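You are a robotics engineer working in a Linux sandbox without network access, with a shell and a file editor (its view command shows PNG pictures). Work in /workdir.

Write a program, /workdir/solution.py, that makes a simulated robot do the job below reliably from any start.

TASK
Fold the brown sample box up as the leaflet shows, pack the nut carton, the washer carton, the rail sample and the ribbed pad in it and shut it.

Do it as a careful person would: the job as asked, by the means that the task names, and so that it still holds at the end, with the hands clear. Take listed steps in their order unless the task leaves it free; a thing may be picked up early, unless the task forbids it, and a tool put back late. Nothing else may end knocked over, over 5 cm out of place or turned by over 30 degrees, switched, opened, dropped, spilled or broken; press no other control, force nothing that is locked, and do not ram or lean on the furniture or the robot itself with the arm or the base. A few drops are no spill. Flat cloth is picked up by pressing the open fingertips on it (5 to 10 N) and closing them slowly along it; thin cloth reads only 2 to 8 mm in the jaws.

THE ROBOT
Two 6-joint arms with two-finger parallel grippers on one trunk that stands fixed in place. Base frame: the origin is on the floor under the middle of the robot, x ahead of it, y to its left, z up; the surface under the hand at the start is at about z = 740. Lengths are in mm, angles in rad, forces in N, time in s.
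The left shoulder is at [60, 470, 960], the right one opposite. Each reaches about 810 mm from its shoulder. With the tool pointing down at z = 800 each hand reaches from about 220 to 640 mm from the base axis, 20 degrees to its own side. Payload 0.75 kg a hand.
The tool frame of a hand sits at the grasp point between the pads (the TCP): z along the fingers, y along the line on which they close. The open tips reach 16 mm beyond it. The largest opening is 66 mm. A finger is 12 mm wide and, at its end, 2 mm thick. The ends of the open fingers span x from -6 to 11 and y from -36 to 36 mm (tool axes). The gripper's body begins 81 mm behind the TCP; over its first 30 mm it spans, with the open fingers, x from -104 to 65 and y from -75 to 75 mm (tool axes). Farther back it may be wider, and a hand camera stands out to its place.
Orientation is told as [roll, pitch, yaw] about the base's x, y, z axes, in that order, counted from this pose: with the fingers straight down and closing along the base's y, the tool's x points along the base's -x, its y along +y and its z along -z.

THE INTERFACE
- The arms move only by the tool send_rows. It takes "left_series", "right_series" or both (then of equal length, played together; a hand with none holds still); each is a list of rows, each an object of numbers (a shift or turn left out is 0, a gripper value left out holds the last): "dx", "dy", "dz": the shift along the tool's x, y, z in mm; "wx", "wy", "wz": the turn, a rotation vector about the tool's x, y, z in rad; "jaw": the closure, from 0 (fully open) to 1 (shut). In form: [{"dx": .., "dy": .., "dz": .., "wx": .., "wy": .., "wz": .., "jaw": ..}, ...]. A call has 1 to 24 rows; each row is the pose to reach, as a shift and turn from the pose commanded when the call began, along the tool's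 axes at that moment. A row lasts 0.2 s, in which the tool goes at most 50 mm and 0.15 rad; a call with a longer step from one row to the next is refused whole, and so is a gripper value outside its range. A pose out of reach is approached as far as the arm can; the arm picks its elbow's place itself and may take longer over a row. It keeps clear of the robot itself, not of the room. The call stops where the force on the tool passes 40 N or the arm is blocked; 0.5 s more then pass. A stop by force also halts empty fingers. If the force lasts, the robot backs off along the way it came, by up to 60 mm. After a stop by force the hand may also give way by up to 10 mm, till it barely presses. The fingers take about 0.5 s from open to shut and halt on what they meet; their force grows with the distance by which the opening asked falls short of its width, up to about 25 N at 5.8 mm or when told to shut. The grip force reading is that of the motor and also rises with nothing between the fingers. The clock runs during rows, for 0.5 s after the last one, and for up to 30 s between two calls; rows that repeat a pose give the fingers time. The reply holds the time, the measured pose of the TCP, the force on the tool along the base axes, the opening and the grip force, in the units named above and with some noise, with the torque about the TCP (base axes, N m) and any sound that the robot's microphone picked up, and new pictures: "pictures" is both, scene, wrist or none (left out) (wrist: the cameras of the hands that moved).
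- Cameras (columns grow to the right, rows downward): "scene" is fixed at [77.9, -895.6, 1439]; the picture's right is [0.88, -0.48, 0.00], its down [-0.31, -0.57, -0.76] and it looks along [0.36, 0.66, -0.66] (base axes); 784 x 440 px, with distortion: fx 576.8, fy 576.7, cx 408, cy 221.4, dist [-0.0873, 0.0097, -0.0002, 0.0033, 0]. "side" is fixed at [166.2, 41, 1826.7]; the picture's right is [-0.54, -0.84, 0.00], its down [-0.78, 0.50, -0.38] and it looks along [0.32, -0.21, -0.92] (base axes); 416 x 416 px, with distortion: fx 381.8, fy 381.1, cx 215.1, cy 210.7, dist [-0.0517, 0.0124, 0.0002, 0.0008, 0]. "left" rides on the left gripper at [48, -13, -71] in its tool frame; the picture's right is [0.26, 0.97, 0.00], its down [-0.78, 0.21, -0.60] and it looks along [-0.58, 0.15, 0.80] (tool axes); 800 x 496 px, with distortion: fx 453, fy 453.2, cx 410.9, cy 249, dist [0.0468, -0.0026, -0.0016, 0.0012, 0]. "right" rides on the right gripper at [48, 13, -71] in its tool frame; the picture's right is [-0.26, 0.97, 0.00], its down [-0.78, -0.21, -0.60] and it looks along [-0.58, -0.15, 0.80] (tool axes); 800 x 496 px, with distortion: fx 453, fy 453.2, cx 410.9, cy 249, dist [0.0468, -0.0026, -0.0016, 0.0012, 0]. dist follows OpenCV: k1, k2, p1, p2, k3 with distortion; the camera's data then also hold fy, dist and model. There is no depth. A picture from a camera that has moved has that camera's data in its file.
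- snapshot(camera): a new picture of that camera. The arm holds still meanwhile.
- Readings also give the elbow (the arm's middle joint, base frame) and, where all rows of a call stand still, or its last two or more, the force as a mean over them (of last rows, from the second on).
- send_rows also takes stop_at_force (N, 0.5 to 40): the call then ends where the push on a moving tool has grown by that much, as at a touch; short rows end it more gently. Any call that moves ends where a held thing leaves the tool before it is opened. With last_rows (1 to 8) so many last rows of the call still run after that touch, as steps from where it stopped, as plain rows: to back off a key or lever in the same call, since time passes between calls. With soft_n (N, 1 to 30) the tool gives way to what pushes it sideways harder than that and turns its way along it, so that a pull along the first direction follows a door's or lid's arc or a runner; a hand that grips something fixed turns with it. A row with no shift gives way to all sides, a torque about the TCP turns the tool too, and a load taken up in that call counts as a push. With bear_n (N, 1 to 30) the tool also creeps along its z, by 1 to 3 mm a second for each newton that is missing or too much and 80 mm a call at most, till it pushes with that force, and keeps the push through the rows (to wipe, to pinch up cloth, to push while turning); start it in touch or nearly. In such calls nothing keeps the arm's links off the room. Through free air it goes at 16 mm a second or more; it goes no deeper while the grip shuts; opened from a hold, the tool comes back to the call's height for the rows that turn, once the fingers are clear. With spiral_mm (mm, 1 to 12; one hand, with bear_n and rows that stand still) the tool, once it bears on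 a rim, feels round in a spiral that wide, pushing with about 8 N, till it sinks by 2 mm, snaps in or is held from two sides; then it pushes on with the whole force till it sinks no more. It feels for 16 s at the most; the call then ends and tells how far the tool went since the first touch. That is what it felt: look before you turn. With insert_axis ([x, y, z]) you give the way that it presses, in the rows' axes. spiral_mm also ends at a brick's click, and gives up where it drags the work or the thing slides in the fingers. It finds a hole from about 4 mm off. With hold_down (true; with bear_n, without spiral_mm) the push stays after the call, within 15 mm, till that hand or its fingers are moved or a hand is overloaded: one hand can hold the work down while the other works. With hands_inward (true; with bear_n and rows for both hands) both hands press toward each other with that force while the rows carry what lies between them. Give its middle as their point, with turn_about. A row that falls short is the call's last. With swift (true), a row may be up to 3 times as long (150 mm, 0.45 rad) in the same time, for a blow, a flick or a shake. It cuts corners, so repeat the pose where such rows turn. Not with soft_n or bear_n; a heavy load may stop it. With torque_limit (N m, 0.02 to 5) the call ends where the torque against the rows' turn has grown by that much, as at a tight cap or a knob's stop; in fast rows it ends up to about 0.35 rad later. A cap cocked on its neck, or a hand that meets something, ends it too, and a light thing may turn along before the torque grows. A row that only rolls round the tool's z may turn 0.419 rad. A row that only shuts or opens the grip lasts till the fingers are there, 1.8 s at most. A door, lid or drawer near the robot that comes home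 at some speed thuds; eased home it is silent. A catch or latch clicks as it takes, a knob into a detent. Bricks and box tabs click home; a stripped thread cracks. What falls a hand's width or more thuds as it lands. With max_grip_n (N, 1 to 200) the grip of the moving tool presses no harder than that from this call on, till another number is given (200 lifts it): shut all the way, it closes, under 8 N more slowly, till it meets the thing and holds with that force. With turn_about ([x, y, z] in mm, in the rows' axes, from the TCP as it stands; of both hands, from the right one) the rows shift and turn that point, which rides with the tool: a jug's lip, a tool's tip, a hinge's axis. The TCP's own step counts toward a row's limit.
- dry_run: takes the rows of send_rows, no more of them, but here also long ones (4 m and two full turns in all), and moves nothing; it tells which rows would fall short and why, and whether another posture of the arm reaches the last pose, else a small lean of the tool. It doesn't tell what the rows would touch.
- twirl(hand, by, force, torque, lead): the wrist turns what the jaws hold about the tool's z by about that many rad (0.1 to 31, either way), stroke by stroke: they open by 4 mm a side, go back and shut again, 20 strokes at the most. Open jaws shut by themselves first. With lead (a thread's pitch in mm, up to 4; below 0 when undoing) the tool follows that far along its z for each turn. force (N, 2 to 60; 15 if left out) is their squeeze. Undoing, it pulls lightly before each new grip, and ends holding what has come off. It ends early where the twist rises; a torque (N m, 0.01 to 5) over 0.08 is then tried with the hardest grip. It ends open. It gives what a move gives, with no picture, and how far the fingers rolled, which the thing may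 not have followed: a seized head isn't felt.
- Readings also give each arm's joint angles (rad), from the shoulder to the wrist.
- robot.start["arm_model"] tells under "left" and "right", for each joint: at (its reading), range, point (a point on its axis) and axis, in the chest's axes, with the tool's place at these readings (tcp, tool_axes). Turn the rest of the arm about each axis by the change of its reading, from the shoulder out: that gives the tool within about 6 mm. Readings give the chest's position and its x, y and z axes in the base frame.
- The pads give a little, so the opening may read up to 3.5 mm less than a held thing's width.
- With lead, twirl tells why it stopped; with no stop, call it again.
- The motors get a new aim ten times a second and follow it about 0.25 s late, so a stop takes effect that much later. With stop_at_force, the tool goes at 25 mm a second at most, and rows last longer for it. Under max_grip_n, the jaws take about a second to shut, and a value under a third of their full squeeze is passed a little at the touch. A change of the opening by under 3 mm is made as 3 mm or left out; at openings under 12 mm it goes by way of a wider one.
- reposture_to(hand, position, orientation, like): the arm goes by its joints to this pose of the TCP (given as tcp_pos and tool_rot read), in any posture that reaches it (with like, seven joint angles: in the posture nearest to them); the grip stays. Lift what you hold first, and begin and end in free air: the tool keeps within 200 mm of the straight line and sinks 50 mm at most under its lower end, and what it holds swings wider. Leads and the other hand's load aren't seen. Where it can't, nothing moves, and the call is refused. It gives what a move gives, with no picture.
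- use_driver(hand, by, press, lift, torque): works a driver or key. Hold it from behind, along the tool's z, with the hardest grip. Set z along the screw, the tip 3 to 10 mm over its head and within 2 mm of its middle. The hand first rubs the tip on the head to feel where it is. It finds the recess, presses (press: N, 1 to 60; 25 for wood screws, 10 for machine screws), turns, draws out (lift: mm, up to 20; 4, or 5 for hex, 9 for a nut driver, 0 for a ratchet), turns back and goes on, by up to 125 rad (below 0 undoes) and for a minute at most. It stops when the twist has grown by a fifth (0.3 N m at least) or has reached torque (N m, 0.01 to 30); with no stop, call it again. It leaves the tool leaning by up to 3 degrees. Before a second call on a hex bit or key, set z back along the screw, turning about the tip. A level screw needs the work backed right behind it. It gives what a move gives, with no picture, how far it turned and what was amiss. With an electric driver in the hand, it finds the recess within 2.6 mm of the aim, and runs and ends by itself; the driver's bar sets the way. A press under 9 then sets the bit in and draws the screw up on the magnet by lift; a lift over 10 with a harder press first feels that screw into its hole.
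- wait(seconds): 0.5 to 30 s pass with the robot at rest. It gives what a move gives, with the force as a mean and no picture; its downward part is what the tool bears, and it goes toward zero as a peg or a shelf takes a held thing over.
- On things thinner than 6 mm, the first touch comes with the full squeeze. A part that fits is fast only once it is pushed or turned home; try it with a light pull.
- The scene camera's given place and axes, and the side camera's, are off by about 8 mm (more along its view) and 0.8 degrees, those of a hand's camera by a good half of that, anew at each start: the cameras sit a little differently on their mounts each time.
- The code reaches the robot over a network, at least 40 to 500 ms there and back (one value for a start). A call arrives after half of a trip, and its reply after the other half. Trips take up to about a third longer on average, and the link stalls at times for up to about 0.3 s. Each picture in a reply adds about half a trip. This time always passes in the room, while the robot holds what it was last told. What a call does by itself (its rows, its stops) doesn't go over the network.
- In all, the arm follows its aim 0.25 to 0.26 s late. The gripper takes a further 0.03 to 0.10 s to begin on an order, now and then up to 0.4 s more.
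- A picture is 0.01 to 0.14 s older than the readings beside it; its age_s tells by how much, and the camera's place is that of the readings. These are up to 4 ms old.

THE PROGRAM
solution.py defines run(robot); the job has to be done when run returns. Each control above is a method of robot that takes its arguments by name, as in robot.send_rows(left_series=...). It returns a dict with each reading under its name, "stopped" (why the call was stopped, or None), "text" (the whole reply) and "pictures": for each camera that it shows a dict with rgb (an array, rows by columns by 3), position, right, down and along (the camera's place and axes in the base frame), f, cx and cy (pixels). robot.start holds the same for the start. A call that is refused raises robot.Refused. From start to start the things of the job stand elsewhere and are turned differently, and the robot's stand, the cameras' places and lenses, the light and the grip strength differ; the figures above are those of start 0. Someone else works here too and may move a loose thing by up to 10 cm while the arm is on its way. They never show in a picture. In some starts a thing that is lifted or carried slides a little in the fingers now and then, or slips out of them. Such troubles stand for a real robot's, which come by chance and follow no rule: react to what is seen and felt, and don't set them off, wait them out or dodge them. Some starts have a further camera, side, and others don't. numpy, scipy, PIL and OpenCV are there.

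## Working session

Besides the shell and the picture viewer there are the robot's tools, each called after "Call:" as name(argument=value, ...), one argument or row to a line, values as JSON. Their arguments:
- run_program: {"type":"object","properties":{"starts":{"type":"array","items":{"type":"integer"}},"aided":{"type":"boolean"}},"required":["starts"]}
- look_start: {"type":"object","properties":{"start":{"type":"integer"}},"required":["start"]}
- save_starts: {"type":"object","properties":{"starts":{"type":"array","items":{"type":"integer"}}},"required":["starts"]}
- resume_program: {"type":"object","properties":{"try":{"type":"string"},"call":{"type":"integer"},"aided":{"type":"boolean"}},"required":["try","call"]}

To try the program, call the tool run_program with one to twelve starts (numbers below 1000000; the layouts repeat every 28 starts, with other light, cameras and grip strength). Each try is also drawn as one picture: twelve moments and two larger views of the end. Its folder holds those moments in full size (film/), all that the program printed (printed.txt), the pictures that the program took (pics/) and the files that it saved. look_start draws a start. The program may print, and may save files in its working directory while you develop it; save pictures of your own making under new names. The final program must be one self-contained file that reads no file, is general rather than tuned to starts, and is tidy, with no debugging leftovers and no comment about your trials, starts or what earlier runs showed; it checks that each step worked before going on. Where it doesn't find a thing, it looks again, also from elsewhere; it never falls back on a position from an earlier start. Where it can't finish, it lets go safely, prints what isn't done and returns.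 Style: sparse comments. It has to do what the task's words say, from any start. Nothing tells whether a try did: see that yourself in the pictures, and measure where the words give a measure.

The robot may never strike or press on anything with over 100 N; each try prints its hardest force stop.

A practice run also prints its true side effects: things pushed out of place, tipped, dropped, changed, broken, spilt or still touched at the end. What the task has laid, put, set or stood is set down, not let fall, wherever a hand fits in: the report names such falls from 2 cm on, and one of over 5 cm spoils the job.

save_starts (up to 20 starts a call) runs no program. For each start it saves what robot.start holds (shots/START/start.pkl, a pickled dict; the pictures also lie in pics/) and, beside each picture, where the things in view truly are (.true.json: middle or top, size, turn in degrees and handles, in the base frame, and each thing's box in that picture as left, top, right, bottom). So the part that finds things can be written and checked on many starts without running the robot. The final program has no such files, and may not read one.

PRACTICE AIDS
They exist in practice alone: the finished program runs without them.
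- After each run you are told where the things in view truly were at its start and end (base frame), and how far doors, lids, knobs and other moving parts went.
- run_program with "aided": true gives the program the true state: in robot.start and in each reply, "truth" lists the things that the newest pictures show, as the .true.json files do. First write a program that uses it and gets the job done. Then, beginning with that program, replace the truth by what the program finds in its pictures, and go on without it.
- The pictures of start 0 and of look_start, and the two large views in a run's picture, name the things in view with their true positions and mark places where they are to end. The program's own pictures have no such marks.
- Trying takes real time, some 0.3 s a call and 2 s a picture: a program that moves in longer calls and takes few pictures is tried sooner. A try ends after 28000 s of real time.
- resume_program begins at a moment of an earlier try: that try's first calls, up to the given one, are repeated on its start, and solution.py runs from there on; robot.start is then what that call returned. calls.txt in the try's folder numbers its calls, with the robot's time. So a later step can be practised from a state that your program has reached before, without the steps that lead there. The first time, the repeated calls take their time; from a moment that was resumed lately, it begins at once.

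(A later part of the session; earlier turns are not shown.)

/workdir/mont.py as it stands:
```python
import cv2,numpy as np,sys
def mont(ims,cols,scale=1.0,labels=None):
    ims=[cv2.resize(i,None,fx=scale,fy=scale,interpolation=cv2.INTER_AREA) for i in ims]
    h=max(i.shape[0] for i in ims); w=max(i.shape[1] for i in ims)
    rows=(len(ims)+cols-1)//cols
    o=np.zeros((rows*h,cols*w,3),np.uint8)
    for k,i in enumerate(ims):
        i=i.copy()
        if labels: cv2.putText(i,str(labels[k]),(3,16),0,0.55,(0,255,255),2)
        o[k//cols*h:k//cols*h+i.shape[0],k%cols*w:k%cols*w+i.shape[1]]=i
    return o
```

```bash
cd /workdir; cat src/f_job.py
```

```text
# ---------------------------------------------------------------- the job

# Where both arms reach every crease, for a lid that points to the left.
WORK_POSE = (402.0, -45.0, np.radians(-8))
# Tip and leans for the right hand; the left one mirrors them.
SURVEY = (((400, -140, 280), (-80, 0, -20)), ((440, -350, 300), (0, 0, 0)), ((300, -330, 300), (0, 10, 0)),
          ((330, -130, 290), (0, 5, -10)), ((400, -260, 280), (90, 0, -10)), ((470, -300, 250), (150, -20, -5)))
SURVEY_SHIFTS = (0, 0, 0), (40, -30, 30), (-30, -10, 40)
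# Views of the blank in the box frame, for the hand at its front wall and the hand at its lid.
FORE_VIEWS = (((30, -150, 150), (90, 0, 10)), ((40, -20, 110), (90, 8, -25)), ((-60, -130, 130), (0, 0, -15)),
              ((0, -40, 140), (-90, 0, -25)))
AFT_VIEWS = (((0, 250, 150), (90, 0, 25)), ((40, 170, 130), (80, 0, 35)), ((-60, 220, 130), (0, 0, 25)),
             ((0, 260, 160), (-90, 0, 10)))
FRONT_VIEW = Way((-20, -160, 210), tool(90, 0, 3), OPEN, NO_FORCE, 0)
LID_VIEW = Way((20, 240, 210), tool(90, 0, 33), OPEN, NO_FORCE, 0)
SIDE_VIEWS = {s: FRONT_VIEW._replace(at=(60 * s - 10, -175, 165)) for s in (1, -1)}
BACK_VIEW = LID_VIEW._replace(at=(45, 170, 215))
WING_VIEWS = {s: LID_VIEW._replace(at=(40 * s + 20, 210, 220)) for s in (1, -1)}
STAND_BACK = Way((0, -260, 170), tool(90), OPEN, NO_FORCE, 0)
AFT_STAND_BACK = Way((-30, 330, 225), tool(-90, 0, 20))
OVER_LID = 225.0
# The part of the floor that the fingers reach and the lid's wings and flap leave free, and each item's place in it.
INSIDE_MIDDLE, INSIDE_HALF = np.array([(0, 4.5), (67, 60.5)])
SLOTS = {'nut carton': (46, 28), 'washer carton': (-46, 28), 'rail sample': (0, 18), 'ribbed pad': (-43, -37)}
TRIES = 4
Held = namedtuple('Held', 'hand item origin axes offset')


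def arc(hinge, out, angle, radius, push=0.0, squeeze=0.0):
    """The waypoint on a panel's outer face, pushing it round its hinge and squeezing it toward the hinge."""
    along, round_ = heading(angle, out, Z), heading(angle + 90, out, Z)
    return Way(hinge + HINGE_Z * (Z - round_) + radius * along, force=push * round_ - squeeze * along)


def lid_way(wall, lid, radius, push=1.0):
    """The waypoint on the lid's outside; under a low lid the finger meets it at its far edge."""
    hinge, slope = PANELS['back wall'].hinge + WALL * heading(wall, V, Z), wall + lid
    if slope >= 45:
        return arc(hinge, V, slope, radius, push)
    way = arc(hinge, V, slope, LID, push)
    return way._replace(at=way.at - (LID - radius) * heading(45, V, Z))


def corner_way(lid, flap, push):
    """One finger on the lid and the other on its flap."""
    upper = lid_way(90, lid, 123).at
    hinge = PANELS['back wall'].hinge + WALL * Z + LID * heading(90 + lid, V, Z)
    span = upper - arc(hinge, V, 90 + lid + flap, 24).at
    return Way(upper, tool(0, 0, -np.degrees(np.arctan2(span[2], span[1]))), norm(span), (0, push, -0.5), 1)


class Job:
    """The fore hand works on the front wall's side of the box, the aft hand on the lid's side."""

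    def __init__(self, robot):
        self.arms, self.troubles = Arms(robot), (Trouble, robot.Refused)
        self.calibration = Calibration(self.arms.hands)
        self.box = self.fore = self.aft = self.holder = None
        self.angles, self.unsure = dict.fromkeys(PANELS, 0.0), []
        self.free = np.zeros(MAP_X.shape, bool)
        self.places, self.packed, self.held = {}, [], None

    def move(self, paths, **options):
        self.arms.move(self.box, paths, **options)

    def rise(self, hand, height):
        """Let off the force and go straight up, if the hand is lower."""
        at = TABLE.local(hand.aim[0])
        self.arms.move(TABLE, {hand: [Way(force=NO_FORCE, finger=0), Way((*at[:2], max(at[2], height)))]}, step=20)

    def bear_down(self, hands, force):
        """Make up the pressure of hands that touch, going by what they feel."""
        self.arms.move(TABLE, {hand: [Way(force=hand.force - (force - hand.felt[2]) * Z)] for hand in hands})

    def touch(self, hand, at):
        """Come down on the table; gives the shift that makes the touch a light one."""
        self.move({hand: [Way(at), Way(force=-2 * Z)]}, step=3)
        return np.clip((hand.felt[2] - 10) / 3.5, -2, 8) * Z

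    # ------------------------------------------------------------ finding the things

    def survey(self, shift=(0, 0, 0)):
        views = []
        for hand in self.arms.hands:
            self.rise(hand, 240)
        for at, leans in SURVEY:
            paths = {hand: [Way(np.add(at, shift) * [1, hand.side, 1], Frame(flip=hand.side).tool(tool(*leans)), OPEN)]
                     for hand in self.arms.hands}
            self.arms.move(TABLE, paths, step=40, hold=1)
            views += [self.arms.view(hand) for hand in self.arms.hands]
        return views

    def calibrate(self, views):
        """Refine the calibration and the pose of the blank; tells whether both hands saw it."""
        calibration, known = self.calibration, len(self.calibration.sightings)
        self.box = find_blank(views)
        calibration.frames.append(self.box)
        for spans in ((60, 40, 25, 12, 6, 4), (24, 12, 6, 3), (8, 4, 3)):
            del calibration.sightings[known:]
            good = {view.hand for view in views if calibration.add_blank(view, spans)}
            self.box = calibration.solve()
        return len(good) == 2

    def find_things(self):
        for shift in SURVEY_SHIFTS:
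            views = self.survey(shift)
            for view in views:
                self.calibration.add_fingers(view)
            if not self.calibrate(views):
                continue
            self.fore, self.aft = (self.arms.right, self.arms.left)[::self.box.flip]
            self.free |= sum(view.top_down(view.table) > 0.9 for view in views) > 0
            for item in ITEMS:
                self.note_item(item, views)
            if len(self.places) == len(ITEMS):
                break
        if self.fore is None:
            raise Trouble('the flat box was not found')

    def note_item(self, item, views, near=None, radius=0):
        sightings = [s for s in (sight_item(view, item, near, radius) for view in views) if s]
        if sightings:
            self.set_place(item, max(sightings, key=lambda s: s.score))
        return bool(sightings)

    def set_place(self, item, sighting):
        if item in self.places:
            old = self.places[item]
            self.free |= footprint(old.frame, [outline(old.size, 12)]) > 0
        self.places[item] = sighting

    def room(self, item):
        """How far each cell of the table is from everything but this item and the flat box."""
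        own = self.places[item]
        taken = ~(self.free | (blank_print(self.box) | footprint(own.frame, [outline(own.size, 14)]) > 0))
        taken = cv2.morphologyEx(taken.astype(np.uint8), cv2.MORPH_OPEN, np.ones((3, 3)))
        for other, place in self.places.items():
            if other != item:
                taken |= footprint(place.frame, [outline(place.size)])
        return distance_to(taken)

    def look(self, hand, way):
        """Measure the box's pose and hinge angles from about this waypoint."""
        for shift in ((0, 0, 0), (-40, 0, 50), (30, 0, 100)):
            self.move({hand: [way._replace(at=np.add(way.at, shift))]}, hold=1)
            view = self.arms.view(hand)
            state = locate_box(view, self.box, self.angles, self.unsure)
            if state:
                (self.box, self.angles), self.unsure = state, []
                return view
        raise Trouble('the box is not where it was')

    # ------------------------------------------------------------ handling the samples

    def in_box(self, item):
        return self.angles['front wall'] > 45 and (abs(self.box.local(self.places[item].frame.origin)) < (95, 76, 1)).all()

    def hand_for(self, item):
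        if self.in_box(item):
            return self.fore
        return self.arms.left if self.places[item].frame.pose[1] > 0 else self.arms.right

    def packing_lean(self, hand):
        return 20 if hand is self.aft else 5

    def grasp_for(self, item, lid_up):
        hand = self.hand_for(item)
        return choose_grasp(hand, self.places[item], self.packing_lean(hand), self.room(item), lid_up and self.work_frame())

    def travel(self, hand, at, axes, height, **options):
        """Go to a point given in the base frame, at no less than that height, and over the lid if it is in the way."""
        here, there = TABLE.local(hand.aim[0]), TABLE.local(at)
        height = max(here[2], there[2], height)
        if self.angles['back wall'] > 10:
            track = self.box.local(TABLE.point(np.linspace(here, there, 20)))
            if (abs(track[:, :2] - (0, 165)) < (190, 95)).all(1).any() and norm((there - here)[:2]) > 60:
                height = max(height, OVER_LID)
        ways = [Way((*here[:2], height), finger=0), Way((*there[:2], height), axes), Way(there)]
        self.arms.move(TABLE, {hand: ways}, **options)

    def make_way(self, hand):
        """Take the other hand out of this one's way to the box."""
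        other = hand.mate
        if self.angles['back wall'] > 10 and norm(self.box.local(other.aim[0])[:2]) < 250:
            way = STAND_BACK if other is self.fore else AFT_STAND_BACK
            self.travel(other, self.box.point(way.at), self.box.tool(way.axes), 120)

    def search(self, item):
        """Look for an item that is not where it was: from above that place first, then all over the table."""
        if item in self.places:
            hand, near = self.hand_for(item), self.places[item].frame.origin
            outward = unit((near - hand.shoulder) * [1, 1, 0])
            self.make_way(hand)
            for swing in (0, 0.9):
                facing = turn((np.arctan2(outward[1], outward[0]) + swing * hand.side) * Z)
                self.travel(hand, near - 110 * facing[:, 0] + 250 * Z, facing @ tool(0), 250, hold=1)
                if self.note_item(item, [self.arms.view(hand)], near, 220):
                    return
        if not any(self.note_item(item, self.survey(shift)) for shift in SURVEY_SHIFTS):
            raise Trouble(f'the {item.name} was not found')

    def approach(self, item):
        """Come down over the item till two looks agree on where it lies; gives the hand and the grasp."""
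        if item not in self.places:
            self.search(item)
        for _ in range(2 * TRIES):
            hand, grasp = self.hand_for(item), self.grasp_for(item, self.angles['back wall'] > 10)
            self.make_way(hand)
            self.arms.move(TABLE, {hand: [Way(width=OPEN)]})
            self.travel(hand, grasp.tip + grasp.axes @ HOVER, grasp.axes, 90, hold=1)
            grasp = self.follow(hand, item, grasp, 20)
            if grasp:
                self.arms.move(TABLE, {hand: [Way(TABLE.local(grasp.tip + grasp.axes @ CLOSE_BY), grasp.axes)]},
                               step=15, hold=1)
                grasp = self.follow(hand, item, grasp, 8)
            if grasp:
                return hand, grasp
        raise Trouble(f'the {item.name} could not be approached')

    def follow(self, hand, item, grasp, tolerance):
        """Look at the item again and shift the grasp with it; None if it lies farther off than that."""
        before = self.places[item]
        if not self.note_item(item, [self.arms.view(hand)], before.frame.origin, 130):
            self.search(item)
            return None
        change = before.frame.gap(self.places[item].frame)
        swing = wrap(change[2], np.pi / 2 if before.size[0] == before.size[1] else np.pi)
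        if norm(change[:2]) > tolerance or abs(swing) > tolerance / 45 or before.size != self.places[item].size:
            return None
        tip = grasp.tip + [*change[:2], 0]
        return Grasp(tip, hand.lean_in(tip, turn(swing * Z) @ grasp.axes), grasp.strain)

    def grip(self, hand, item, grasp):
        place = self.places[item]
        at, width = TABLE.local(grasp.tip) + CARD * Z * self.in_box(item), place.size[1]
        opening = min(width + 12, OPEN) if self.in_box(item) else OPEN
        self.arms.move(TABLE, {hand: [Way(at + 22 * Z, width=opening), Way(at)]}, step=6, hold=1)
        self.arms.move(TABLE, {hand: [Way(width=width - 9)]}, hold=4)
        tip, axes = hand.tip()
        self.held = Held(hand, item, place, grasp.axes, axes.T @ ((grasp.tip - tip) * [1, 1, 0]) * [1, 0, 1])
        self.check_held()
        self.arms.move(TABLE, {hand: [Way(at + 38 * Z)]}, step=10, carrying=True)
        self.check_held()

    def holding(self):
        return self.held and -5 < self.held.hand.opening - self.held.origin.size[1] < 16

    def check_held(self):
        if not self.holding():
            raise Trouble(f'the {self.held.item.name} is not in the fingers')

    def set_down(self, target, floor=0.0):
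        """Lower the held item till it rests at the target, let go and draw back."""
        hand, item, _, _, offset = self.held
        at = TABLE.local(target.frame.point(grip_point(target) + floor * Z) - hand.aim[1] @ offset)
        self.arms.move(TABLE, {hand: [Way(at + 26 * Z)]}, step=12, hold=1, carrying=True)
        self.check_held()
        self.arms.move(TABLE, {hand: [Way(at + 22 * Z), Way(at + 10 * Z)]}, step=6, carrying=True)
        self.arms.move(TABLE, {hand: [Way(at), Way(force=-2 * Z)]}, step=4, hold=1)
        self.arms.move(TABLE, {hand: [Way(width=min(hand.opening + 10, OPEN))]}, hold=3)
        self.held = None
        self.set_place(item, target)
        self.arms.move(TABLE, {hand: [Way(at + 25 * Z, force=NO_FORCE), Way(at + 70 * Z)]}, step=10)

    def carry(self, target, axes, floor=0.0):
        hand = self.held.hand
        height = 88 if floor or self.in_box(self.held.item) else 45
        self.travel(hand, target.frame.point(height * Z), axes, height, step=25, carrying=True)
        self.set_down(target, floor)

    def work_frame(self):
        x, y, yaw = WORK_POSE
        return Frame(x, y * self.box.flip, yaw * self.box.flip, self.box.flip)

    def off_place(self):
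        """How far the box is from the working place, by its shift or by how far its turn swings the lid."""
        gap = self.box.gap(self.work_frame())
        return max(norm(gap[:2]), 200 * abs(gap[2]))

    def slide_frames(self):
        gap = self.box.gap(self.work_frame())
        return [self.box.moved(t * gap) for t in np.linspace(0, 1, 9)]

    def box_distance(self):
        """How far each cell of the table is from the box and from its way to the working place."""
        return distance_to(sum(map(blank_print, self.slide_frames())))

    def needs_parking(self, item):
        place = self.places[item]
        in_the_way = self.box_distance()[cells(place.frame.point(edge_points(place.size)))].min() < 26
        return in_the_way or self.grasp_for(item, True).strain > 5

    def parking(self, hand, item, grasp):
        """A free spot near by, clear of the box and easy to reach, and the tool's axes there."""
        place, room, box = self.places[item], self.room(item), self.box_distance()
        spots = np.stack([MAP_X, MAP_Y, np.full_like(MAP_X, TABLE_Z)], -1)[::2, ::2].reshape(-1, 3)
        reach = norm((spots - hand.shoulder)[:, :2], axis=1)
        spots = spots[(reach > 300) & (reach < 560) & (spots[:, 1] * hand.side < -60) & (spots[:, 0] > 290)]
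        options = []
        for swing in np.radians([0, 30, -30, 60, -60, 90, -90]):
            body = cells(spots[:, None] + edge_points(place.size) @ (turn(swing * Z) @ place.frame.axes).T)
            fingers = cells(spots[:, None] + np.outer([-42, 42], turn(swing * Z) @ grasp.axes[:, 1]))
            slack = np.min([room[body].min(1) - 16, box[body].min(1) - 34, room[fingers].min(1) - 8], 0)
            merit = np.minimum(slack, 12) - 0.04 * norm(spots - place.frame.origin, axis=1) - 2 * abs(swing)
            options += [(merit[k], spots[k], swing) for k in np.argsort(-merit)[:240:6] if slack[k] > -10]
        for _, spot, swing in sorted(options, key=lambda option: -option[0]):
            axes = turn(swing * Z) @ grasp.axes
            q, parked = hand.joints(spot, axes), place._replace(frame=Frame(*spot[:2], place.frame.pose[2] + swing))
            if (q[4] > 0.2 and abs(q[5]) < 2.8 and abs(q[5] - hand.joints(*grasp[:2])[5]) < 2.5
                    and clearance(spot, axes, TABLE, PLATFORM) > 10
                    and choose_grasp(hand, parked, self.packing_lean(hand), room, self.work_frame()).strain < 1):
                return parked, axes
        raise Trouble(f'there is no free spot for the {item.name}')

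    def park(self, hand, item, grasp):
        parked, axes = self.parking(hand, item, grasp)
        self.grip(hand, item, grasp)
        self.carry(parked, axes)

    def clear_way(self):
        """Set the samples that lie in the box's way, or are hard to reach, on a better spot."""
        for item in ITEMS:
            if item in self.places and self.needs_parking(item):
                for _ in range(TRIES):
                    hand, grasp = self.approach(item)
                    if not self.needs_parking(item):
                        break
                    self.park(hand, item, grasp)
                self.rise(hand, 150)

    def gap_in_box(self, item, spots, half):
        """How far a rectangle with these half sides keeps from the packed items, for each spot in the box."""
        gaps = [np.full(len(spots), 99.0)]
        for other in self.packed:
            if other != item:
                points = self.box.local(self.places[other].frame.point(edge_points(self.places[other].size)))
                gaps.append((abs(spots[:, None] - points[:, :2]) - half).max(2).min(1))
        return np.min(gaps, 0)

    def slot(self, item):
        """The item's own place in the box, shifted as far as the packed items ask."""
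        size, (u, v) = self.places[item].size, SLOTS[item.name]
        half = np.array([size[1], size[0]]) / 2
        spots = np.mgrid[-66:67:2.0, -66:67:2.0].reshape(2, -1).T + INSIDE_MIDDLE
        rim = (INSIDE_HALF - half - abs(spots - INSIDE_MIDDLE)).min(1)
        gap = np.minimum(self.gap_in_box(item, spots, half), self.gap_in_box(item, spots, (half[0] + 8, 8)) + 4)
        merit = np.minimum(np.minimum(gap, 10), rim + 10) - 0.1 * norm(spots - INSIDE_MIDDLE - (u, v * self.box.flip), axis=1)
        place = self.box.point((*spots[merit.argmax()], 0))
        return self.places[item]._replace(frame=Frame(*place[:2], self.box.pose[2] + np.pi / 2))

    def lies_well(self, item):
        """Whether the item lies in the box, clear of the others and of the lid's wings and flap."""
        place = self.places[item]
        points = self.box.local(place.frame.point(edge_points(place.size)))[:, :2]
        inner = [self.places[other].frame.local(self.box.point(np.pad(points, ((0, 0), (0, 1)))))
                 for other in self.packed]
        overlaps = [(np.divide(self.places[other].size[:2], 2) - abs(p[:, :2])).min(1).max()
                    for other, p in zip(self.packed, inner)]
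        return (abs(points - INSIDE_MIDDLE) < INSIDE_HALF + (13, 7)).all() and max(overlaps, default=0) < 2

    def put_in(self, item):
        for _ in range(TRIES):
            hand, grasp = self.approach(item)
            if grasp.strain <= 5 or self.in_box(item):
                break
            self.park(hand, item, grasp)
        else:
            raise Trouble(f'the {item.name} cannot be gripped squarely')
        target, sign = self.slot(item), 1 if hand is self.aft else -1
        self.grip(hand, item, grasp)
        self.carry(target, self.box.tool(tool(-90 * sign, 0, sign * self.packing_lean(hand))), CARD)

    def pack(self, item):
        for _ in range(TRIES):
            if item not in self.places or not self.in_box(item):
                self.put_in(item)
            self.make_way(self.fore)
            self.rise(self.fore, 120)
            spot = self.box.local(self.places[item].frame.origin)
            view = self.look(self.fore, Way(spot + [0, -55, 130], tool(90, 0, -5), OPEN))
            if not self.note_item(item, [view], self.box.origin, 130):
                self.search(item)
            elif self.lies_well(item):
                self.packed.append(item)
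                return
            else:
                self.put_in(item)
        raise Trouble(f'the {item.name} does not lie well in the box')

    # ------------------------------------------------------------ bringing the blank within reach

    def drag(self):
        """Slide the box to the working place under the fingertips of both hands."""
        frames = self.slide_frames()
        edge = max(MAP_X[self.free.sum(1) > 60].min() + 45, 285)
        spots = {self.fore: [(u, v) for v in (-152, -100, -55, 0) for u in (0, 55, -55)],
                 self.aft: [(u, v) for v in (245, 220, 195, 165) for u in (0, 40, 70, -60)]}
        if any(self.angles.values()):
            spots = {self.fore: [(0, 30)], self.aft: [(0, 220)]}
        down, touch, slide, up = {}, {}, {}, {}
        for hand, sign in ((self.fore, -1), (self.aft, 1)):
            spot = max(((u, v, CARD) for u, v in spots[hand]),
                       key=lambda p: min(frames[0].point(p)[0], frames[-1].point(p)[0], edge))
            track = np.array([TABLE.local(frame.point(spot)) for frame in frames])
            axes = max((frames[-1].tool(tool(90, 0, lean * sign)) for lean in (15, 5, -8)),
                       key=lambda axes: min(0.45, *(hand.joints(p, axes)[4] for p in TABLE.point(track))))
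            pulls = 5 * unit(np.gradient(track, axis=0))
            self.rise(hand, 90)
            down[hand] = [Way(track[0] + 90 * Z, axes, 10, NO_FORCE, 0), Way(track[0] + 10 * Z)]
            touch[hand] = [Way(track[0]), Way(force=-5 * Z)]
            slide[hand] = list(zip(track, pulls))
            up[hand] = [Way(force=NO_FORCE), Way(track[-1] + 15 * Z)]
        self.arms.move(TABLE, down)
        self.arms.move(TABLE, touch, step=4, hold=1)
        self.bear_down(touch, 16)
        presses = {hand: hand.force for hand in slide}
        self.arms.move(TABLE, {hand: [Way(p, force=presses[hand] + pull) for p, pull in slide[hand]] for hand in slide},
                       step=40, hold=2)
        self.arms.move(TABLE, {hand: [Way(force=presses[hand])] + up[hand] for hand in up}, step=8)
        self.free |= blank_print(self.box) * (MAP_X > edge - 45) > 0
        self.box = frames[-1]

    def view_blank(self, count):
        views = []
        for hand in self.arms.hands:
            self.rise(hand, 90)
        for (fore_at, fore_leans), (aft_at, aft_leans) in zip(FORE_VIEWS[:count], AFT_VIEWS):
            self.move({self.fore: [Way(fore_at, tool(*fore_leans), OPEN)],
                       self.aft: [Way(aft_at, tool(*aft_leans), OPEN)]}, hold=1)
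            views += [self.arms.view(hand) for hand in self.arms.hands]
        if not self.calibrate(views):
            self.calibrate(self.survey())

    def place_blank(self):
        for _ in range(6):
            if self.off_place() < 9:
                break
            self.clear_way()
            self.drag()
            self.view_blank(1)
        if self.off_place() > 25:
            raise Trouble('the flat box could not be brought within reach')
        self.clear_way()
        self.view_blank(4)

    def stand_clear(self):
        """Lift both hands, and slide the box back if the folding has shifted it."""
        for _ in range(TRIES):
            for hand in self.arms.hands:
                self.rise(hand, 100)
            if self.off_place() < 16 or self.angles['back wall'] > 10:
                return
            self.drag()
            for hand in self.arms.hands:
                self.rise(hand, 100)
            self.move({self.aft: [LID_VIEW]})
            self.look(self.fore, FRONT_VIEW)
```

```bash
cd /workdir; cat src/g_fold.py src/z_dev.py src/zz_exp.py
```

```text
    # ------------------------------------------------------------ folding

    def hold(self, hand, u, v, axes, width):
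        """Press the box down on the table."""
        self.move({hand: [Way((u, v, 90), axes, width, NO_FORCE, 0), Way((u, v, 10))]})
        self.move({hand: [Way((u, v, CARD)), Way(force=-8 * Z)]}, step=3)
        self.bear_down([hand], 25)
        self.holder = hand

    def bracing(self, hand, push):
        """The waypoint at which a holding hand adds that push to its pressing."""
        return Way(force=hand.force[2] * Z + push)

    def lift(self, hand, hinge, out, length, axes, finger, top, squeezes, effort):
        """Raise a flat panel by pressing a finger's pad against its cut edge."""
        if self.off_place() > 28:
            raise Trouble('the box has slid away')
        holder, edge, top, (first, last) = hand.mate, hinge + length * out, top + 4 * effort, squeezes
        self.move({hand: [Way(edge + 6 * out + 75 * Z, axes, OPEN, NO_FORCE, finger), Way(edge + 6 * out + 10 * Z)]})
        shift = self.touch(hand, edge + 4 * out)
        self.move({hand: [Way(edge + shift, force=-first * out - 2 * Z)], holder: [self.bracing(holder, 9.5 * out)]}, step=2)
        steps = np.linspace((3, 2, first), (top, 2 + (first - last) / 2, last), 12)
        self.move({hand: [arc(hinge + shift, out, a, length, *forces) for a, *forces in steps]}, step=length / 16)
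        self.move({hand: [Way(edge + 7 * out + 0.85 * length * np.sin(np.radians(top)) * Z, force=NO_FORCE)],
                   holder: [self.bracing(holder, 0)]}, step=8)
        self.rise(hand, 70)

    def bend(self, hand, hinge, out, length, axes, width, finger, seconds, angle):
        """Reach under a raised panel and push it past its place, since the card springs back."""
        under = [hinge + a * out + z * Z for a, z in ((length + 7, 0.62 * length), (length + 7, 7.5), (length - 2, 7.5),
                                                      (0.78 * length, 0.33 * length), (0.49 * length, 0.58 * length))]
        radius = 0.74 * length
        self.move({hand: [Way(under[0] + 50 * Z, axes, width, NO_FORCE, finger), Way(under[0])]})
        self.move({hand: [Way(at) for at in under[1:]]}, step=6)
        self.move({hand: [arc(hinge, out, a, radius, 3) for a in np.linspace(65, angle, 7)]}, step=6)
        if seconds:
            self.arms.wait(seconds)
        ways = [arc(hinge, out, a, radius) for a in np.linspace(angle - 10, 0.5 * angle - 8, 4)]
        self.move({hand: ways + [Way(hinge + 0.75 * length * out + 78 * Z)]}, step=10)

    def fold(self, hand, name, view, lift_it, bend_it, angle, least):
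        """Lift and bend a panel, harder each time, till it stays at the least angle asked for."""
        lifts = bends = 0
        while self.angles[name] < least:
            if lifts + bends == 2 * TRIES:
                raise Trouble(f'the {name if isinstance(name, str) else name[0]} does not stay folded')
            low = self.angles[name] < 20
            self.unsure = [name] + [other for other in PANELS if PANELS[other].parent == name and not low]
            if low and lift_it:
                lift_it(effort=min(lifts, 3))
                lifts += 1
            else:
                bend_it(min(angle + 3 * bends ** 2, angle + 20, 170))
                bends += 1
            self.look(hand, view)

    def hold_floor(self, hand, v=22):
        """Hold the floor with one hand, after the other has made way."""
        sign = 1 if hand is self.aft else -1
        self.stand_clear()
        self.move({self.fore: [FRONT_VIEW], self.aft: [LID_VIEW]})
        self.hold(hand, 0, v * sign, tool(90, 0, (26.5 + v / 4) * sign), 20)

    def fold_sides(self):
        self.hold_floor(self.aft)
        self.look(self.fore, FRONT_VIEW)
        for s in (1, -1):
            hinge, axes = PANELS['side', s].hinge, tool(90, 8 * s, -16 - 6 * s)
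            self.fold(self.fore, ('side', s), SIDE_VIEWS[s],
                      partial(self.lift, self.fore, hinge - 5 * V, s * U, 48.6, axes, -s, 60, (12, 12)),
                      partial(self.bend, self.fore, hinge - 40 * V, s * U, 48.6, axes, OPEN, -s, 15), 153 + 4 * s, 83)

    def push_ear(self, hand, s, end, past):
        corner, axes = np.array([100 * s, 73.3 * end, 0]), tool(90, 3 * s, 30 * end)

        def way(angle, push=0.0, radius=42, height=13):
            along, round_ = heading(angle, end * V, -s * U), heading(angle + 90, end * V, -s * U)
            at = corner + radius * along + height * Z - 4 * abs(np.sin(np.radians(angle))) * round_
            return Way(at, axes, OPEN, push * round_, -s)

        self.move({hand: [way(-40, 0, 47, 80), way(-40, 0, 47)]})
        self.move({hand: [way(a, min(a / 40, 3)) for a in np.linspace(0, past, 10)]}, step=7)
        self.arms.wait(8)
        self.move({hand: [way(90), way(50), way(50, 0, 50, 75)]}, step=12)
        # Turning the ear in bends its side outward a little.
        self.move({hand: [Way((125 * s, 40 * end, 75)), Way((125 * s, 40 * end, 30))]})
        self.move({hand: [Way((96 * s, 40 * end, 30), force=-2 * s * U)]}, step=5)
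        self.move({hand: [Way((115 * s, 40 * end, 30), force=NO_FORCE), Way((115 * s, 40 * end, 80))]}, step=8)

    def fold_ears(self):
        """A back ear that sticks out over the back wall would jam it."""
        for hand, end, kind, view in ((self.fore, -1, 'front ear', FRONT_VIEW), (self.aft, 1, 'back ear', BACK_VIEW)):
            if not hand.mate.force.any():
                self.hold_floor(hand.mate)
                self.look(hand, view)
            for s in (-1, 1):
                past, least = (135, 77) if end < 0 else (136 + 7 * s, 83)
                self.fold(hand, (kind, s), view, None, partial(self.push_ear, hand, s, end), past, least)

    def raise_front(self):
        """Stand the front panel up, crease its top and let it spring back."""
        hand, holder, hinge = self.fore, self.aft, PANELS['front wall'].hinge
        self.move({hand: [Way((0, -190, 80), tool(0, 0, -30), OPEN, NO_FORCE, -1), Way((0, -188, 12), tool(0, 0, -45))]})
        shift = self.touch(hand, (0, -186, 0))
        self.move({hand: [Way((0, -185, 4) + shift, force=NO_FORCE), Way((0, -163, 4) + shift)]}, step=8)
        steps = ((10, 86), (25, 85), (40, 84), (55, 76), (70, 72), (80, 72), (90, 72))
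        self.move({hand: [arc(hinge, -V, a, r, 2) for a, r in steps], holder: [self.bracing(holder, -2 * V)]}, step=7)
        self.move({hand: [Way((0, -69, 71), force=(0, 7, -3)), Way((0, -60, 65), force=(0, 7, -6))],
                   holder: [self.bracing(holder, -5 * V)]}, step=3)
        # Pressed against the ears, the wall would swing them under the inner wall; so the rest is done from above.
        steps = ((-64, 62, 45, 7), (-62, 55, 42, 9), (-60, 48, 36, 10), (-57, 41, 30, 10))
        self.move({hand: [Way((0, v, z), tool(0, 0, -lean), force=-press * Z) for v, z, lean, press in steps],
                   holder: [self.bracing(holder, 0)]}, step=2.5)
        self.arms.wait(5)
        self.move({hand: [Way((0, -60, 55), force=NO_FORCE), Way((0, -70, 68)), Way((0, -100, 68)), Way((0, -135, 55)),
                          Way((0, -160, 70))]}, step=8)

    def roll_front(self):
        """Roll the inner wall over the ears between the two fingers."""
        hand, holder, hinge = self.fore, self.aft, PANELS['front wall'].hinge
        self.move({hand: [Way((0, -165, 75), tool(0, 0, -45), OPEN, NO_FORCE, -1), Way((0, -135, 25))]})
        steps = ((35, 42, 45, 0), (55, 42, 46, 3), (65, 42, 48, 3), (76, 41, 50, 3), (87, 40, 50, 3))
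        self.move({hand: [arc(hinge, -V, a, r, push)._replace(axes=tool(0, 0, -lean)) for a, r, lean, push in steps],
                   holder: [self.bracing(holder, -2 * V)]}, step=5)
        steps = ((38, 46, 46, 2, 0), (30, 28, 44, 1, 2), (21, 14, 40, 1, 3), (13, 4, 36, 1, 3))
        for z, lean, width, push, press in steps:
            self.move({hand: [Way((0, -79, z), tool(0, 0, -lean), width, (0, push, -press))]}, step=4, twist=0.07)

    def latch_front(self):
        """Pinch the tabs over their slots, lifting them off the floor, then ease the pinch so that they can drop in."""
        hand, holder = self.fore, self.aft
        for lean in (0, 5, -6, 8):
            self.move({hand: [Way((0, -79, 9), tool(0), min(hand.opening + 8, 34), -2 * Z, -1)],
                       holder: [self.bracing(holder, 3 * V)]}, step=4, twist=0.07, hold=1, max_grip_n=200)
            self.move({hand: [Way((0, -73, 13), width=10, force=2 * Z, finger=0), Way((0, -73, 16), width=0, force=3 * Z)]},
                      step=2, hold=6)
            if hand.opening < 12:
                self.move({hand: [Way()]}, hold=2, max_grip_n=5)
                self.move({hand: [Way((0, -74, 11), tool(0, 0, lean), force=-4 * Z)]}, step=2, twist=0.05, hold=4)
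            if self.arms.clicks >= 2:
                break
        self.move({hand: [Way(width=30, force=NO_FORCE)], holder: [self.bracing(holder, 0)]}, hold=2, max_grip_n=200)
        self.rise(hand, 95)

    def fold_front(self):
        hand = self.fore
        self.hold_floor(self.aft, 33)
        for tries in range(3 * TRIES):
            clicked = self.arms.clicks >= 2
            self.angles.update({'wall top': 80, 'inner wall': 99} if clicked else {'inner wall': 0})
            self.unsure = ['front wall'] if clicked else ['front wall', 'wall top']
            self.look(hand, FRONT_VIEW if clicked else FRONT_VIEW._replace(at=(0, -210, 150)))
            wall, top = self.angles['front wall'], self.angles['wall top']
            if wall > 82 and clicked:
                self.angles['front wall'] = 90
                return
            if wall < 20 and top < 10:
                self.lift(hand, -126.1 * V, -V, 50, tool(0, 0, -12), -1, 48, (12, 3), min(tries, 3))
            elif wall < 82 and top < 60:
                self.raise_front()
            else:
                self.roll_front()
                self.latch_front()
        raise Trouble('the front wall does not latch')

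    def crease_lid(self):
        """Turn the wings and the flap in while the table still backs the lid."""
        hand = self.aft
        self.stand_clear()
        self.move({hand: [LID_VIEW], self.fore: [Way((0, 0, 130), tool(90, 0, -20), 40)]})
        self.hold(self.fore, 0, 150, tool(90, 0, -41), 58)
        self.look(hand, LID_VIEW)
        for s in (1, -1):
            hinge, axes = PANELS['wing', s].hinge, tool(90, 3 * s, 24)
            self.fold(hand, ('wing', s), WING_VIEWS[s],
                      partial(self.lift, hand, hinge + 182 * V, s * U, 39.6, axes, -s, 69 - 9 * s, (12, 10 + 2 * s)),
                      partial(self.bend, hand, hinge + 218 * V, s * U, 39.6, axes, OPEN, -s, 8), 159, 88)
        # A flap that is bent only part way presses on the front wall, and that keeps the lid shut.
        hinge = PANELS['flap'].hinge
        self.fold(hand, 'flap', LID_VIEW, partial(self.lift, hand, hinge, V, 39.3, tool(0, 0, 8), 1, 60, (12, 12)),
                  partial(self.bend, hand, hinge, V, 39.3, tool(0, 0, 22), 30, 1, 0), 115, 51)

    def raise_lid(self):
        """Slide a finger under the flap's fold, and stand the back wall up by the lid."""
        hand, holder = self.aft, self.fore
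        self.move({hand: [Way((0, 325, 200), tool(0, 0, 38), OPEN, NO_FORCE, 1), Way((0, 320, 90)), Way((0, 312, 14))]})
        self.move({hand: [Way((0, 284, 5))]}, step=8)
        shift = self.touch(hand, (0, 276, 0))
        self.move({hand: [Way(266 * V + shift, force=(0, -6, -1))], holder: [self.bracing(holder, 4 * V)]}, step=3)
        self.move({hand: [Way((0, 250, 5), tool(0, 0, 45), force=NO_FORCE)], holder: [self.bracing(holder, 0)]}, step=4)
        self.move({hand: [lid_way(wall, 17, 120) for wall in (5, 15, 30, 45, 60, 75, 85, 90)]}, step=10)
        self.move({hand: [lid_way(75, 10, 120, 0), lid_way(60, 0, 120, 0), Way((0, 235, 195)), Way((0, 330, 225))]}, step=12)

    def fold_back(self):
        self.stand_clear()
        self.move({self.fore: [Way((0, 0, 130), tool(90, 0, -15)), Way((0, -10, 130), tool(-90, 0, -15))]})
        self.hold(self.fore, 0, -15, tool(-90, 0, -15), 50)
        self.look(self.aft, LID_VIEW)
        if self.angles['back wall'] < 20:
            self.unsure = ['back wall', 'lid']
            self.raise_lid()
            self.look(self.aft, LID_VIEW)
        self.rise(self.fore, 100)
        self.look(self.fore, FRONT_VIEW)
        if self.angles['back wall'] < 20:
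            raise Trouble('the back wall does not stay up')

    def tuck_lid(self):
        """Swing the lid over from behind, and guide its flap in behind the front wall."""
        fore, aft = self.fore, self.aft

        def behind(wall, lid, radius):
            return lid_way(wall, lid, radius)._replace(axes=tool(90, 0, 55 - 0.15 * max(lid - 10, 0)))

        start = lid_way(25, 0, 122, 0).at
        self.move({aft: [Way((0, 330, 225), tool(90, 0, 55), 50, NO_FORCE, 0), Way(start + 70 * V + 40 * Z), Way(start)],
                   fore: [Way((0, -70, 110), tool(-90, 0, -35), 60, NO_FORCE, 0), Way((0, -70, 57))]})
        self.move({fore: [Way((0, -70, 51), force=-3 * Z)]}, step=3)
        self.bear_down([fore], 14)
        self.move({aft: [behind(50, 8, 122), behind(70, 10, 122), behind(85, 12, 110), behind(90, 30, 85)]}, step=10)
        self.move({aft: [behind(90, 42, 70), behind(90, 54, 60)]}, step=6)
        self.move({fore: [Way(force=NO_FORCE), Way((0, -85, 62)), Way((0, -130, 95)),
                          Way((0, -130, 150), tool(0, 0, -10), 42, finger=1)]})
        self.move({aft: [behind(90, 58, 60)]}, step=8)
        self.move({fore: [corner_way(50, 62, 0), corner_way(60, 62, 0)]}, step=6)
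        self.move({aft: [Way((0, 40, 100), force=NO_FORCE), Way((0, 100, 70), tool(90, 0, 35)), Way((0, 100, 38))]})
        self.move({aft: [Way((0, 81, 38), force=-V)]}, step=4)
        for lid, flap, push in ((63, 80, 1), (66, 95, 2), (70, 105, 2.5), (75, 105, 2.5), (79, 102, 2.5)):
            self.move({fore: [corner_way(lid, flap, push)], aft: [Way(force=-(push + 0.5) * V)]}, step=3, twist=0.07)
        self.move({fore: [Way((0, -44, 74), tool(0, 0, -12), 48, -Z)], aft: [Way(force=-V)]}, step=10)

    def shut(self):
        fore, aft = self.fore, self.aft
        self.look(fore, FRONT_VIEW)
        if self.angles['lid'] < 72:
            self.unsure = ['back wall', 'lid']
            self.tuck_lid()
        else:
            self.move({fore: [Way((0, -44, 125), tool(0, 0, -12), 48, NO_FORCE, 1), Way((0, -44, 90))]})
        self.move({fore: [Way((0, -46, 51), force=-5 * Z)]}, step=4)
        self.arms.wait(10)
        if aft.force.any():
            self.move({aft: [Way((0, 100, 45), force=NO_FORCE), Way((0, 250, 150))]}, step=15)
        self.rise(fore, 110)
        self.angles['flap'], self.unsure = 86, ['back wall', 'lid']
        self.look(fore, FRONT_VIEW)
        if self.angles['back wall'] + self.angles['lid'] < 173:
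            raise Trouble('the lid does not stay shut')

    # ------------------------------------------------------------ the whole job

    def let_go(self):
        """Set down what is held, take the pressure off and lift both hands."""
        self.arms.wait(0.5)
        if self.holding():
            origin = self.held.origin
            self.carry(origin, self.held.axes, CARD * self.in_box(self.held.item))
        self.held = None
        if self.holder and self.holder.aim[0][2] < TABLE_Z + 12:
            self.bear_down([self.holder], 18)
        for hand in sorted(self.arms.hands, key=lambda hand: hand is self.holder):
            self.arms.move(TABLE, {hand: [Way(force=NO_FORCE, finger=0)]})
            if hand.width < OPEN - 1 and hand.opening > hand.width + 1.5:
                self.arms.move(TABLE, {hand: [Way(width=min(hand.opening + 12, OPEN))]}, hold=3, max_grip_n=200)
            if hand.aim[0][2] < TABLE_Z + 100:
                self.arms.move(TABLE, {hand: [Way(TABLE.local(hand.aim[0] - 60 * hand.aim[1][:, 2]))]}, step=12)
            self.rise(hand, 130)
            if hand.astray() > 11:
                hand.infer_command()
                self.rise(hand, 130)

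    def attempt(self, name, step):
        for _ in range(TRIES):
            try:
                step()
                return True
            except self.troubles as trouble:
                print(f'{name}: {trouble}')
            for _ in range(2):
                with suppress(*self.troubles):
                    self.let_go()
                    break
        return False

    def steps(self):
        return [('find the box', self.find_things), ('slide the flat box within reach', self.place_blank),
                ('fold the sides up', self.fold_sides), ('turn the ears in', self.fold_ears),
                ('roll the front wall over', self.fold_front), ('crease the wings and the flap', self.crease_lid),
                ('fold the back wall up', self.fold_back),
                *((f'pack the {item.name}', partial(self.pack, item)) for item in ITEMS),
                ('shut the lid', self.shut)]


def run(robot):
    job = Job(robot)
    steps = job.steps()
    for k, (name, step) in enumerate(steps):
        if not job.attempt(name, step):
            print('Not done:', ', '.join(name for name, _ in steps[k:]))
            return
    print('The box is folded, packed and shut.')
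# ================================================================ DEV
import pickle, sys, traceback, time
np.set_printoptions(precision=1, suppress=True, linewidth=200)
LOG = open('out.txt', 'w')
def say(*a): print(*a, file=LOG, flush=True)
NAMES = {'left side': ('side', -1), 'right side': ('side', 1), 'left front ear': ('front ear', -1), 'right front ear': ('front ear', 1),
         'left back ear': ('back ear', -1), 'right back ear': ('back ear', 1), 'left lid wing': ('wing', -1), 'right lid wing': ('wing', 1), 'lid flap': 'flap'}
def caller():
    out = []
    for f in traceback.extract_stack():
        if f.name not in ('move', 'send', 'call', 'caller', 'view', 'run', 'wait', '<module>', '<listcomp>', 'spy_view', 'wrapper') and f.filename == caller.__code__.co_filename: out.append(f'{f.name}:{f.lineno}')
    return out[-1] if out else '-'
class Spy:
    def __init__(s, robot): s.robot = robot; s.start = robot.start; s.log = []; s.ang = {}; s.things = {}; s.job = None; s.views = []; s.t = 0; s.note(robot.start)
    def note(s, r):
        t = r.get('truth'); o = []
        for x in (t['things'] if isinstance(t, dict) else t or []):
            n = x['name'][17:]; old = s.things.get(x['name']); s.things[x['name']] = x
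            if 'now' in x:
                if abs(x['now'] - s.ang.get(n, 0)) > 1.5: o.append(f"{n}={x['now']:.0f}"); s.ang[n] = x['now']
            elif x['name'] in ('brown sample box', 'nut carton', 'washer carton', 'rail sample', 'ribbed pad', 'leaflet'):
                k = f"{x['name'].split()[-1 if x['name'][0] == 'b' else 0]} {[int(c) for c in x['centre']]} {x.get('yaw', 0):.0f}/{x.get('tilt')}"
                if k != s.ang.get(x['name']): o.append(k); s.ang[x['name']] = k
        if o: say('      truth', ', '.join(o))
    def __getattr__(s, name):
        if name == 'Refused': return s.robot.Refused
        def call(**k):
            r = getattr(s.robot, name)(**k); s.t = r.get('time_s', s.t)
            d = {a: b for a, b in r.items() if a != 'pictures'}; d['call'] = name; d['pictures'] = {c: {a: b for a, b in p.items() if a != 'rgb'} for c, p in r.get('pictures', {}).items()}
            if s.job: d['sent'] = {h.name: h.sent for h in s.job.arms.hands}; d['slack'] = {h.name: h.slack for h in s.job.arms.hands}
            s.log.append(d)
            for l in r['text'].split('\n'):
                if l and not re.match(r'(stop|time_s|left_|right_|chest |taken|\w+ joints allow)', l): say('   !', l[:200])
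            if r.get('stopped'): say('   STOP', r['stopped'][:100])
            s.note(r); return r
        return call
def spy_on(robot):
    spy = Spy(robot); move, view = Arms.move, Arms.view
    def wrapper(arms, frame, paths, **k):
        try: move(arms, frame, paths, **k)
        finally:
            o = []
            for h in paths:
                p, R = h.tip(); o.append(f"{h.name[0]} {frame.local(h.aim[0] + h.aim[1][:, 1] * h.finger * h.width / 2).round()} lag {(p - h.aim[0]) @ frame.axes} w{h.opening}")
                if spy.log: spy.log[-1].setdefault('qerr', {})[h.name] = (h.joints(p, R) - h.joints(*h.aim), h.joints(*h.aim), h.slack, h.force, h.lag(h.links(h.joints(*h.aim))[0][3]))
            say(f'#{len(spy.log)} {caller()} t={spy.t}', ' | '.join(o))
    def spy_view(arms, hand):
        v = view(arms, hand); j = spy.job; v.n = len(spy.log)
        spy.views.append(dict(n=v.n, hand=hand.name, opening=hand.opening, offsets=hand.offsets, mount_error=hand.mount_error, green=hand.green, box=j.box and (*j.box.pose, j.box.flip), angles=dict(j.angles), things=dict(spy.things), by=caller()))
        return v
    Arms.move, Arms.view = wrapper, spy_view
    return spy
def report(job):
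    say('CAL box', job.box.pose[:2], np.degrees(job.box.pose[2]).round(1), job.box.flip, 'sightings', len(job.calibration.sightings), 'mounts', len(job.calibration.mounts))
    for h in job.arms.hands: say('   ', h.name, h.offsets.round(3).tolist(), h.mount_error[:3], np.degrees(h.mount_error[3:]))
def dump_state(job):
    A = job.arms; hs = {h.name: {k: v for k, v in vars(h).items() if k != 'mate'} for h in A.hands}
    fr = lambda f: (*f.pose, f.flip)
    return dict(hands=hs, box=fr(job.box), angles=dict(job.angles), unsure=list(job.unsure), free=np.packbits(job.free), clicks=A.clicks,
                places={i.name: (fr(s.frame), s.size) for i, s in job.places.items()}, packed=[i.name for i in job.packed], t=0)
def load_state(robot, spy, S):
    job = Job.__new__(Job); A = Arms.__new__(Arms); A.robot = spy; A.clicks = S['clicks']; hs = []
    for n in ('left', 'right'): h = Hand.__new__(Hand); vars(h).update({'drift': np.zeros(6), 'felt': np.zeros(3), **S['hands'][n]}); hs.append(h)
    A.left, A.right = A.hands = tuple(hs); A.left.mate, A.right.mate = A.right, A.left
    init = Arms.__new__; keep = Arms.__init__
    Arms.__new__ = staticmethod(lambda c, r: A); Arms.__init__ = lambda s, r: None
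    job.__init__(spy); Arms.__init__ = keep
    by = {i.name: i for i in ITEMS}
    job.box = Frame(*S['box']); job.angles = S['angles']; job.unsure = S['unsure']; job.free = np.unpackbits(S['free'])[:MAP_X.size].reshape(MAP_X.shape) > 0
    job.places = {by[n]: Sighting(Frame(*f), size, 1) for n, (f, size) in S['places'].items()}; job.packed = [by[n] for n in S['packed']]
    job.fore, job.aft = (A.right, A.left)[::job.box.flip]
    return job
STATE = None
import builtins
def print(*a, **k):
    if 'file' in k: return builtins.print(*a, **k)
    builtins.print(*a); say('PRINT', *a)
    if sys.exc_info()[0]: say('   at', ' '.join(f'{f.name}:{f.lineno}' for f in traceback.extract_tb(sys.exc_info()[2])))
def run(robot):
    spy = spy_on(robot); spy.states = {}
    if STATE:
        import base64, zlib
        S = pickle.loads(zlib.decompress(base64.b64decode(STATE))); job = spy.job = load_state(robot, spy, S); spy.log = [{}] * S['n']
    else: job = spy.job = Job(spy)
    try: experiment(job, spy)
    except Exception: say(traceback.format_exc())
    finally: pickle.dump(dict(log=spy.log, views=spy.views, states=spy.states, final={h.name: (h.offsets, h.mount_error) for h in job.arms.hands}), open('log.pkl', 'wb'))
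def watch(job, spy):
    look = job.look
    def wrapper(hand, way):
        unknown = job.unsure; view = look(hand, way); T = {NAMES.get(k[17:], k[17:]): v.get('now') for k, v in spy.things.items()}; fl = lambda n: (n[0], n[1] * job.box.flip) if isinstance(n, tuple) else n
        say('LOOK', len(spy.log), job.box.pose[:2], np.degrees(job.box.pose[2]).round(1), ' '.join(f"{''.join(map(str, n))}={a:.0f}/{T.get(fl(n)) or 0:.0f}{'?' * (n in unknown)}" for n, a in job.angles.items() if n in unknown or abs(a - (T.get(fl(n)) or a)) > 5.5))
        spy.states[len(spy.log)] = dump_state(job)
        return view
    job.look = wrapper
    note = job.note_item
    def noted(item, views, *a):
        ok = note(item, views, *a); t = spy.things.get(item.name, {}); s = job.places.get(item)
        if len(views) == 1 or not ok: say('SEE', len(spy.log), item.name, ok and f"{s.frame.pose[:2]} {np.degrees(s.frame.pose[2]):.0f} {s.size} {s.score:.2f}", t.get('centre'), t.get('yaw'))
        return ok
    job.note_item = noted
def steps(job, spy, first=0, last=99):
    for k, (name, step) in list(enumerate(job.steps()))[first:last]:
        say('STEP', k, name, len(spy.log))
        if job.box: spy.states[len(spy.log)] = dump_state(job)
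        if not job.attempt(name, step): print('Not done', name); return
        if k == 0: report(job); say({i.name: s.frame.pose[:2].round() for i, s in job.places.items()})
    print('done', spy.t)
def experiment(job, spy):
    watch(job, spy); steps(job, spy)
```

```bash
cd /workdir; cp -r src src_bak5; cat t13.py; echo ------; cat t19.py; echo ------; cat t20.py; echo -----; cat util.py | head -60; ls runs | tail -30
```

```text
import re
src=''.join(open(f).read() for f in sorted(__import__('glob').glob('/workdir/src/[a-y]_*.py')))
import core
from core import *
fb=src[src.index('def fit_block'):src.index('def sight_item')].replace("    return Sighting(","    TERMS.append((round(float(filled),2),round(float(apart),2),round(float(shown),2)))\n    return Sighting(")
core.TERMS=[]; exec(fb,vars(core))
for pre in sys.argv[1:]:
    r=Run(pre)
    for m in r.meta:
        if m['by'].split(':')[0] not in ('approach','follow','search','look','pack'): continue
        v=r.view(m); tip=v.hand.forward(v.q)[0]
        it=min(ITEMS,key=lambda i:norm(np.array(m['things'].get(i.name,{'centre':[0,0]})['centre'][:2])-tip[:2]-60*v.hand.forward(v.q)[1][:2,2])); T=m['things'][it.name]
        if m['by'].startswith('look') : continue
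        core.TERMS.clear(); s=sight_item(v,it,np.array([*T['centre'][:2],740.]),60)
        print(pre[:3],m['n'],it.name[:4],m['by'][:6],s and (s.frame.pose[:2]-T['centre'][:2]).round(),s and round(wrap(np.degrees(s.frame.pose[2])-T['yaw'],90 if it.size[0]==45 else 180)),core.TERMS)
------
from core import *
ims=[]
for a in sys.argv[1:]:
    r,n=a.split(':'); R=Run(r); v=R.view(int(n)); im=bgr(v).copy(); m=np.zeros_like(im)
    for mask,c in ((v.table,(60,140,60)),(v.card,(80,130,180)),(pale(v),(255,255,255)),(yellow(v),(0,230,230)),(purple(v),(200,60,160)),(black(v)&v.clear,(90,0,0))): m[mask[::-1,::-1]]=c
    ims+= [cv2.resize(x,(500,310),interpolation=cv2.INTER_AREA) for x in (im,m)]
    print(a,v.hand.green.round(2))
    if len(sys.argv)<4:
      for (x,y) in ((340,220),(420,200),(300,180),(500,330),(440,290),(200,420)): print((x,y),[round(float(c[495-y,799-x]),2) for c in (v.red,v.blue,v.light)])
cv2.imwrite('v/m.png',np.vstack([np.hstack(ims[i:i+2]) for i in range(0,len(ims),2)]))
------
from core import *
it=ITEMS[2]
for pre in sys.argv[1:]:
  for d in sorted(glob.glob('/workdir/runs/'+pre+'*')):
    r=Run(d.split('/')[-1]); o=[]
    for m in r.meta:
        if m['by'].split(':')[0] not in ('follow','search'): continue
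        T=m['things'].get(it.name)
        v=None
        h=r.view(m); tip=h.hand.forward(h.q)[0]
        if norm(tip[:2]-T['centre'][:2])>110 or T['centre'][2]>751: continue
        v=h; s=sight_item(v,it,np.array([*T['centre'][:2],740.]),60)
        if not s: o.append(f"{m['n']} NONE"); continue
        place,axes=v.camera()
        def drawn(mg):
            k=np.zeros(v.size,np.uint8); fill_hull(k,v.project((s.frame.point(np.array(prism(outline(it.size,mg),20)))-place)@axes)); return (k>0)&v.clear
        a=drawn(-2); ring=drawn(25)&~drawn(4); x=v.red+v.blue
        o.append(f"{m['n']} {s.score:.2f} rail{np.percentile(x[a],[10,50]).round(2)} L{np.percentile(v.light[a],[10,50]).round(1)} ring{np.percentile(x[ring],[50,95]).round(2)} L{np.percentile(v.light[ring],95):.1f}")
    print(d[-8:],v and v.hand.green[:2].sum().round(2),' | '.join(o[-2:]).replace('0.','.'))
-----
import json,numpy as np,cv2,pickle
from mont import mont
def loadpic(path):
    c=json.load(open(path[:-4]+'.json')); c={k:(np.array(v,float) if isinstance(v,list) else v) for k,v in c.items()}
    c['rgb']=cv2.imread(path)[:,:,::-1].copy(); return c
def proj(c,P):
    P=np.asarray(P,float); d=P-c['position']
    x=d@c['right'];y=d@c['down'];z=d@c['along']; x=x/z;y=y/z
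    k1,k2,p1,p2,k3=c['dist']; r2=x*x+y*y; g=1+k1*r2+k2*r2*r2
    return np.stack([c['cx']+c['f']*(x*g+2*p1*x*y+p2*(r2+2*x*x)),c['cy']+c['fy']*(y*g+p1*(r2+2*y*y)+2*p2*x*y)],-1)
def rect(c,ctr,yaw,ur,vr,s,z=743):
    u,v=np.meshgrid(np.arange(ur[0],ur[1],1/s),np.arange(vr[1],vr[0],-1/s))
    P=np.stack([ctr[0]+u*np.cos(yaw)-v*np.sin(yaw),ctr[1]+u*np.sin(yaw)+v*np.cos(yaw),z+0*u],-1)
    q=proj(c,P).astype(np.float32)
    return cv2.remap(c['rgb'][:,:,::-1].copy(),q[...,0],q[...,1],cv2.INTER_CUBIC)
047_start3
048_start3
049_start3
050_start3
051_start11
051_start20
051_start21
051_start6
052_start11
053_start11
054_start11
055_start20
056_start118
056_start123
056_start131
056_start132
057_start112
057_start113
057_start114
057_start130
057_start137
057_start138
058_start1
059_start1
060_start112
060_start116
060_start117
060_start119
060_start120
060_start137
```

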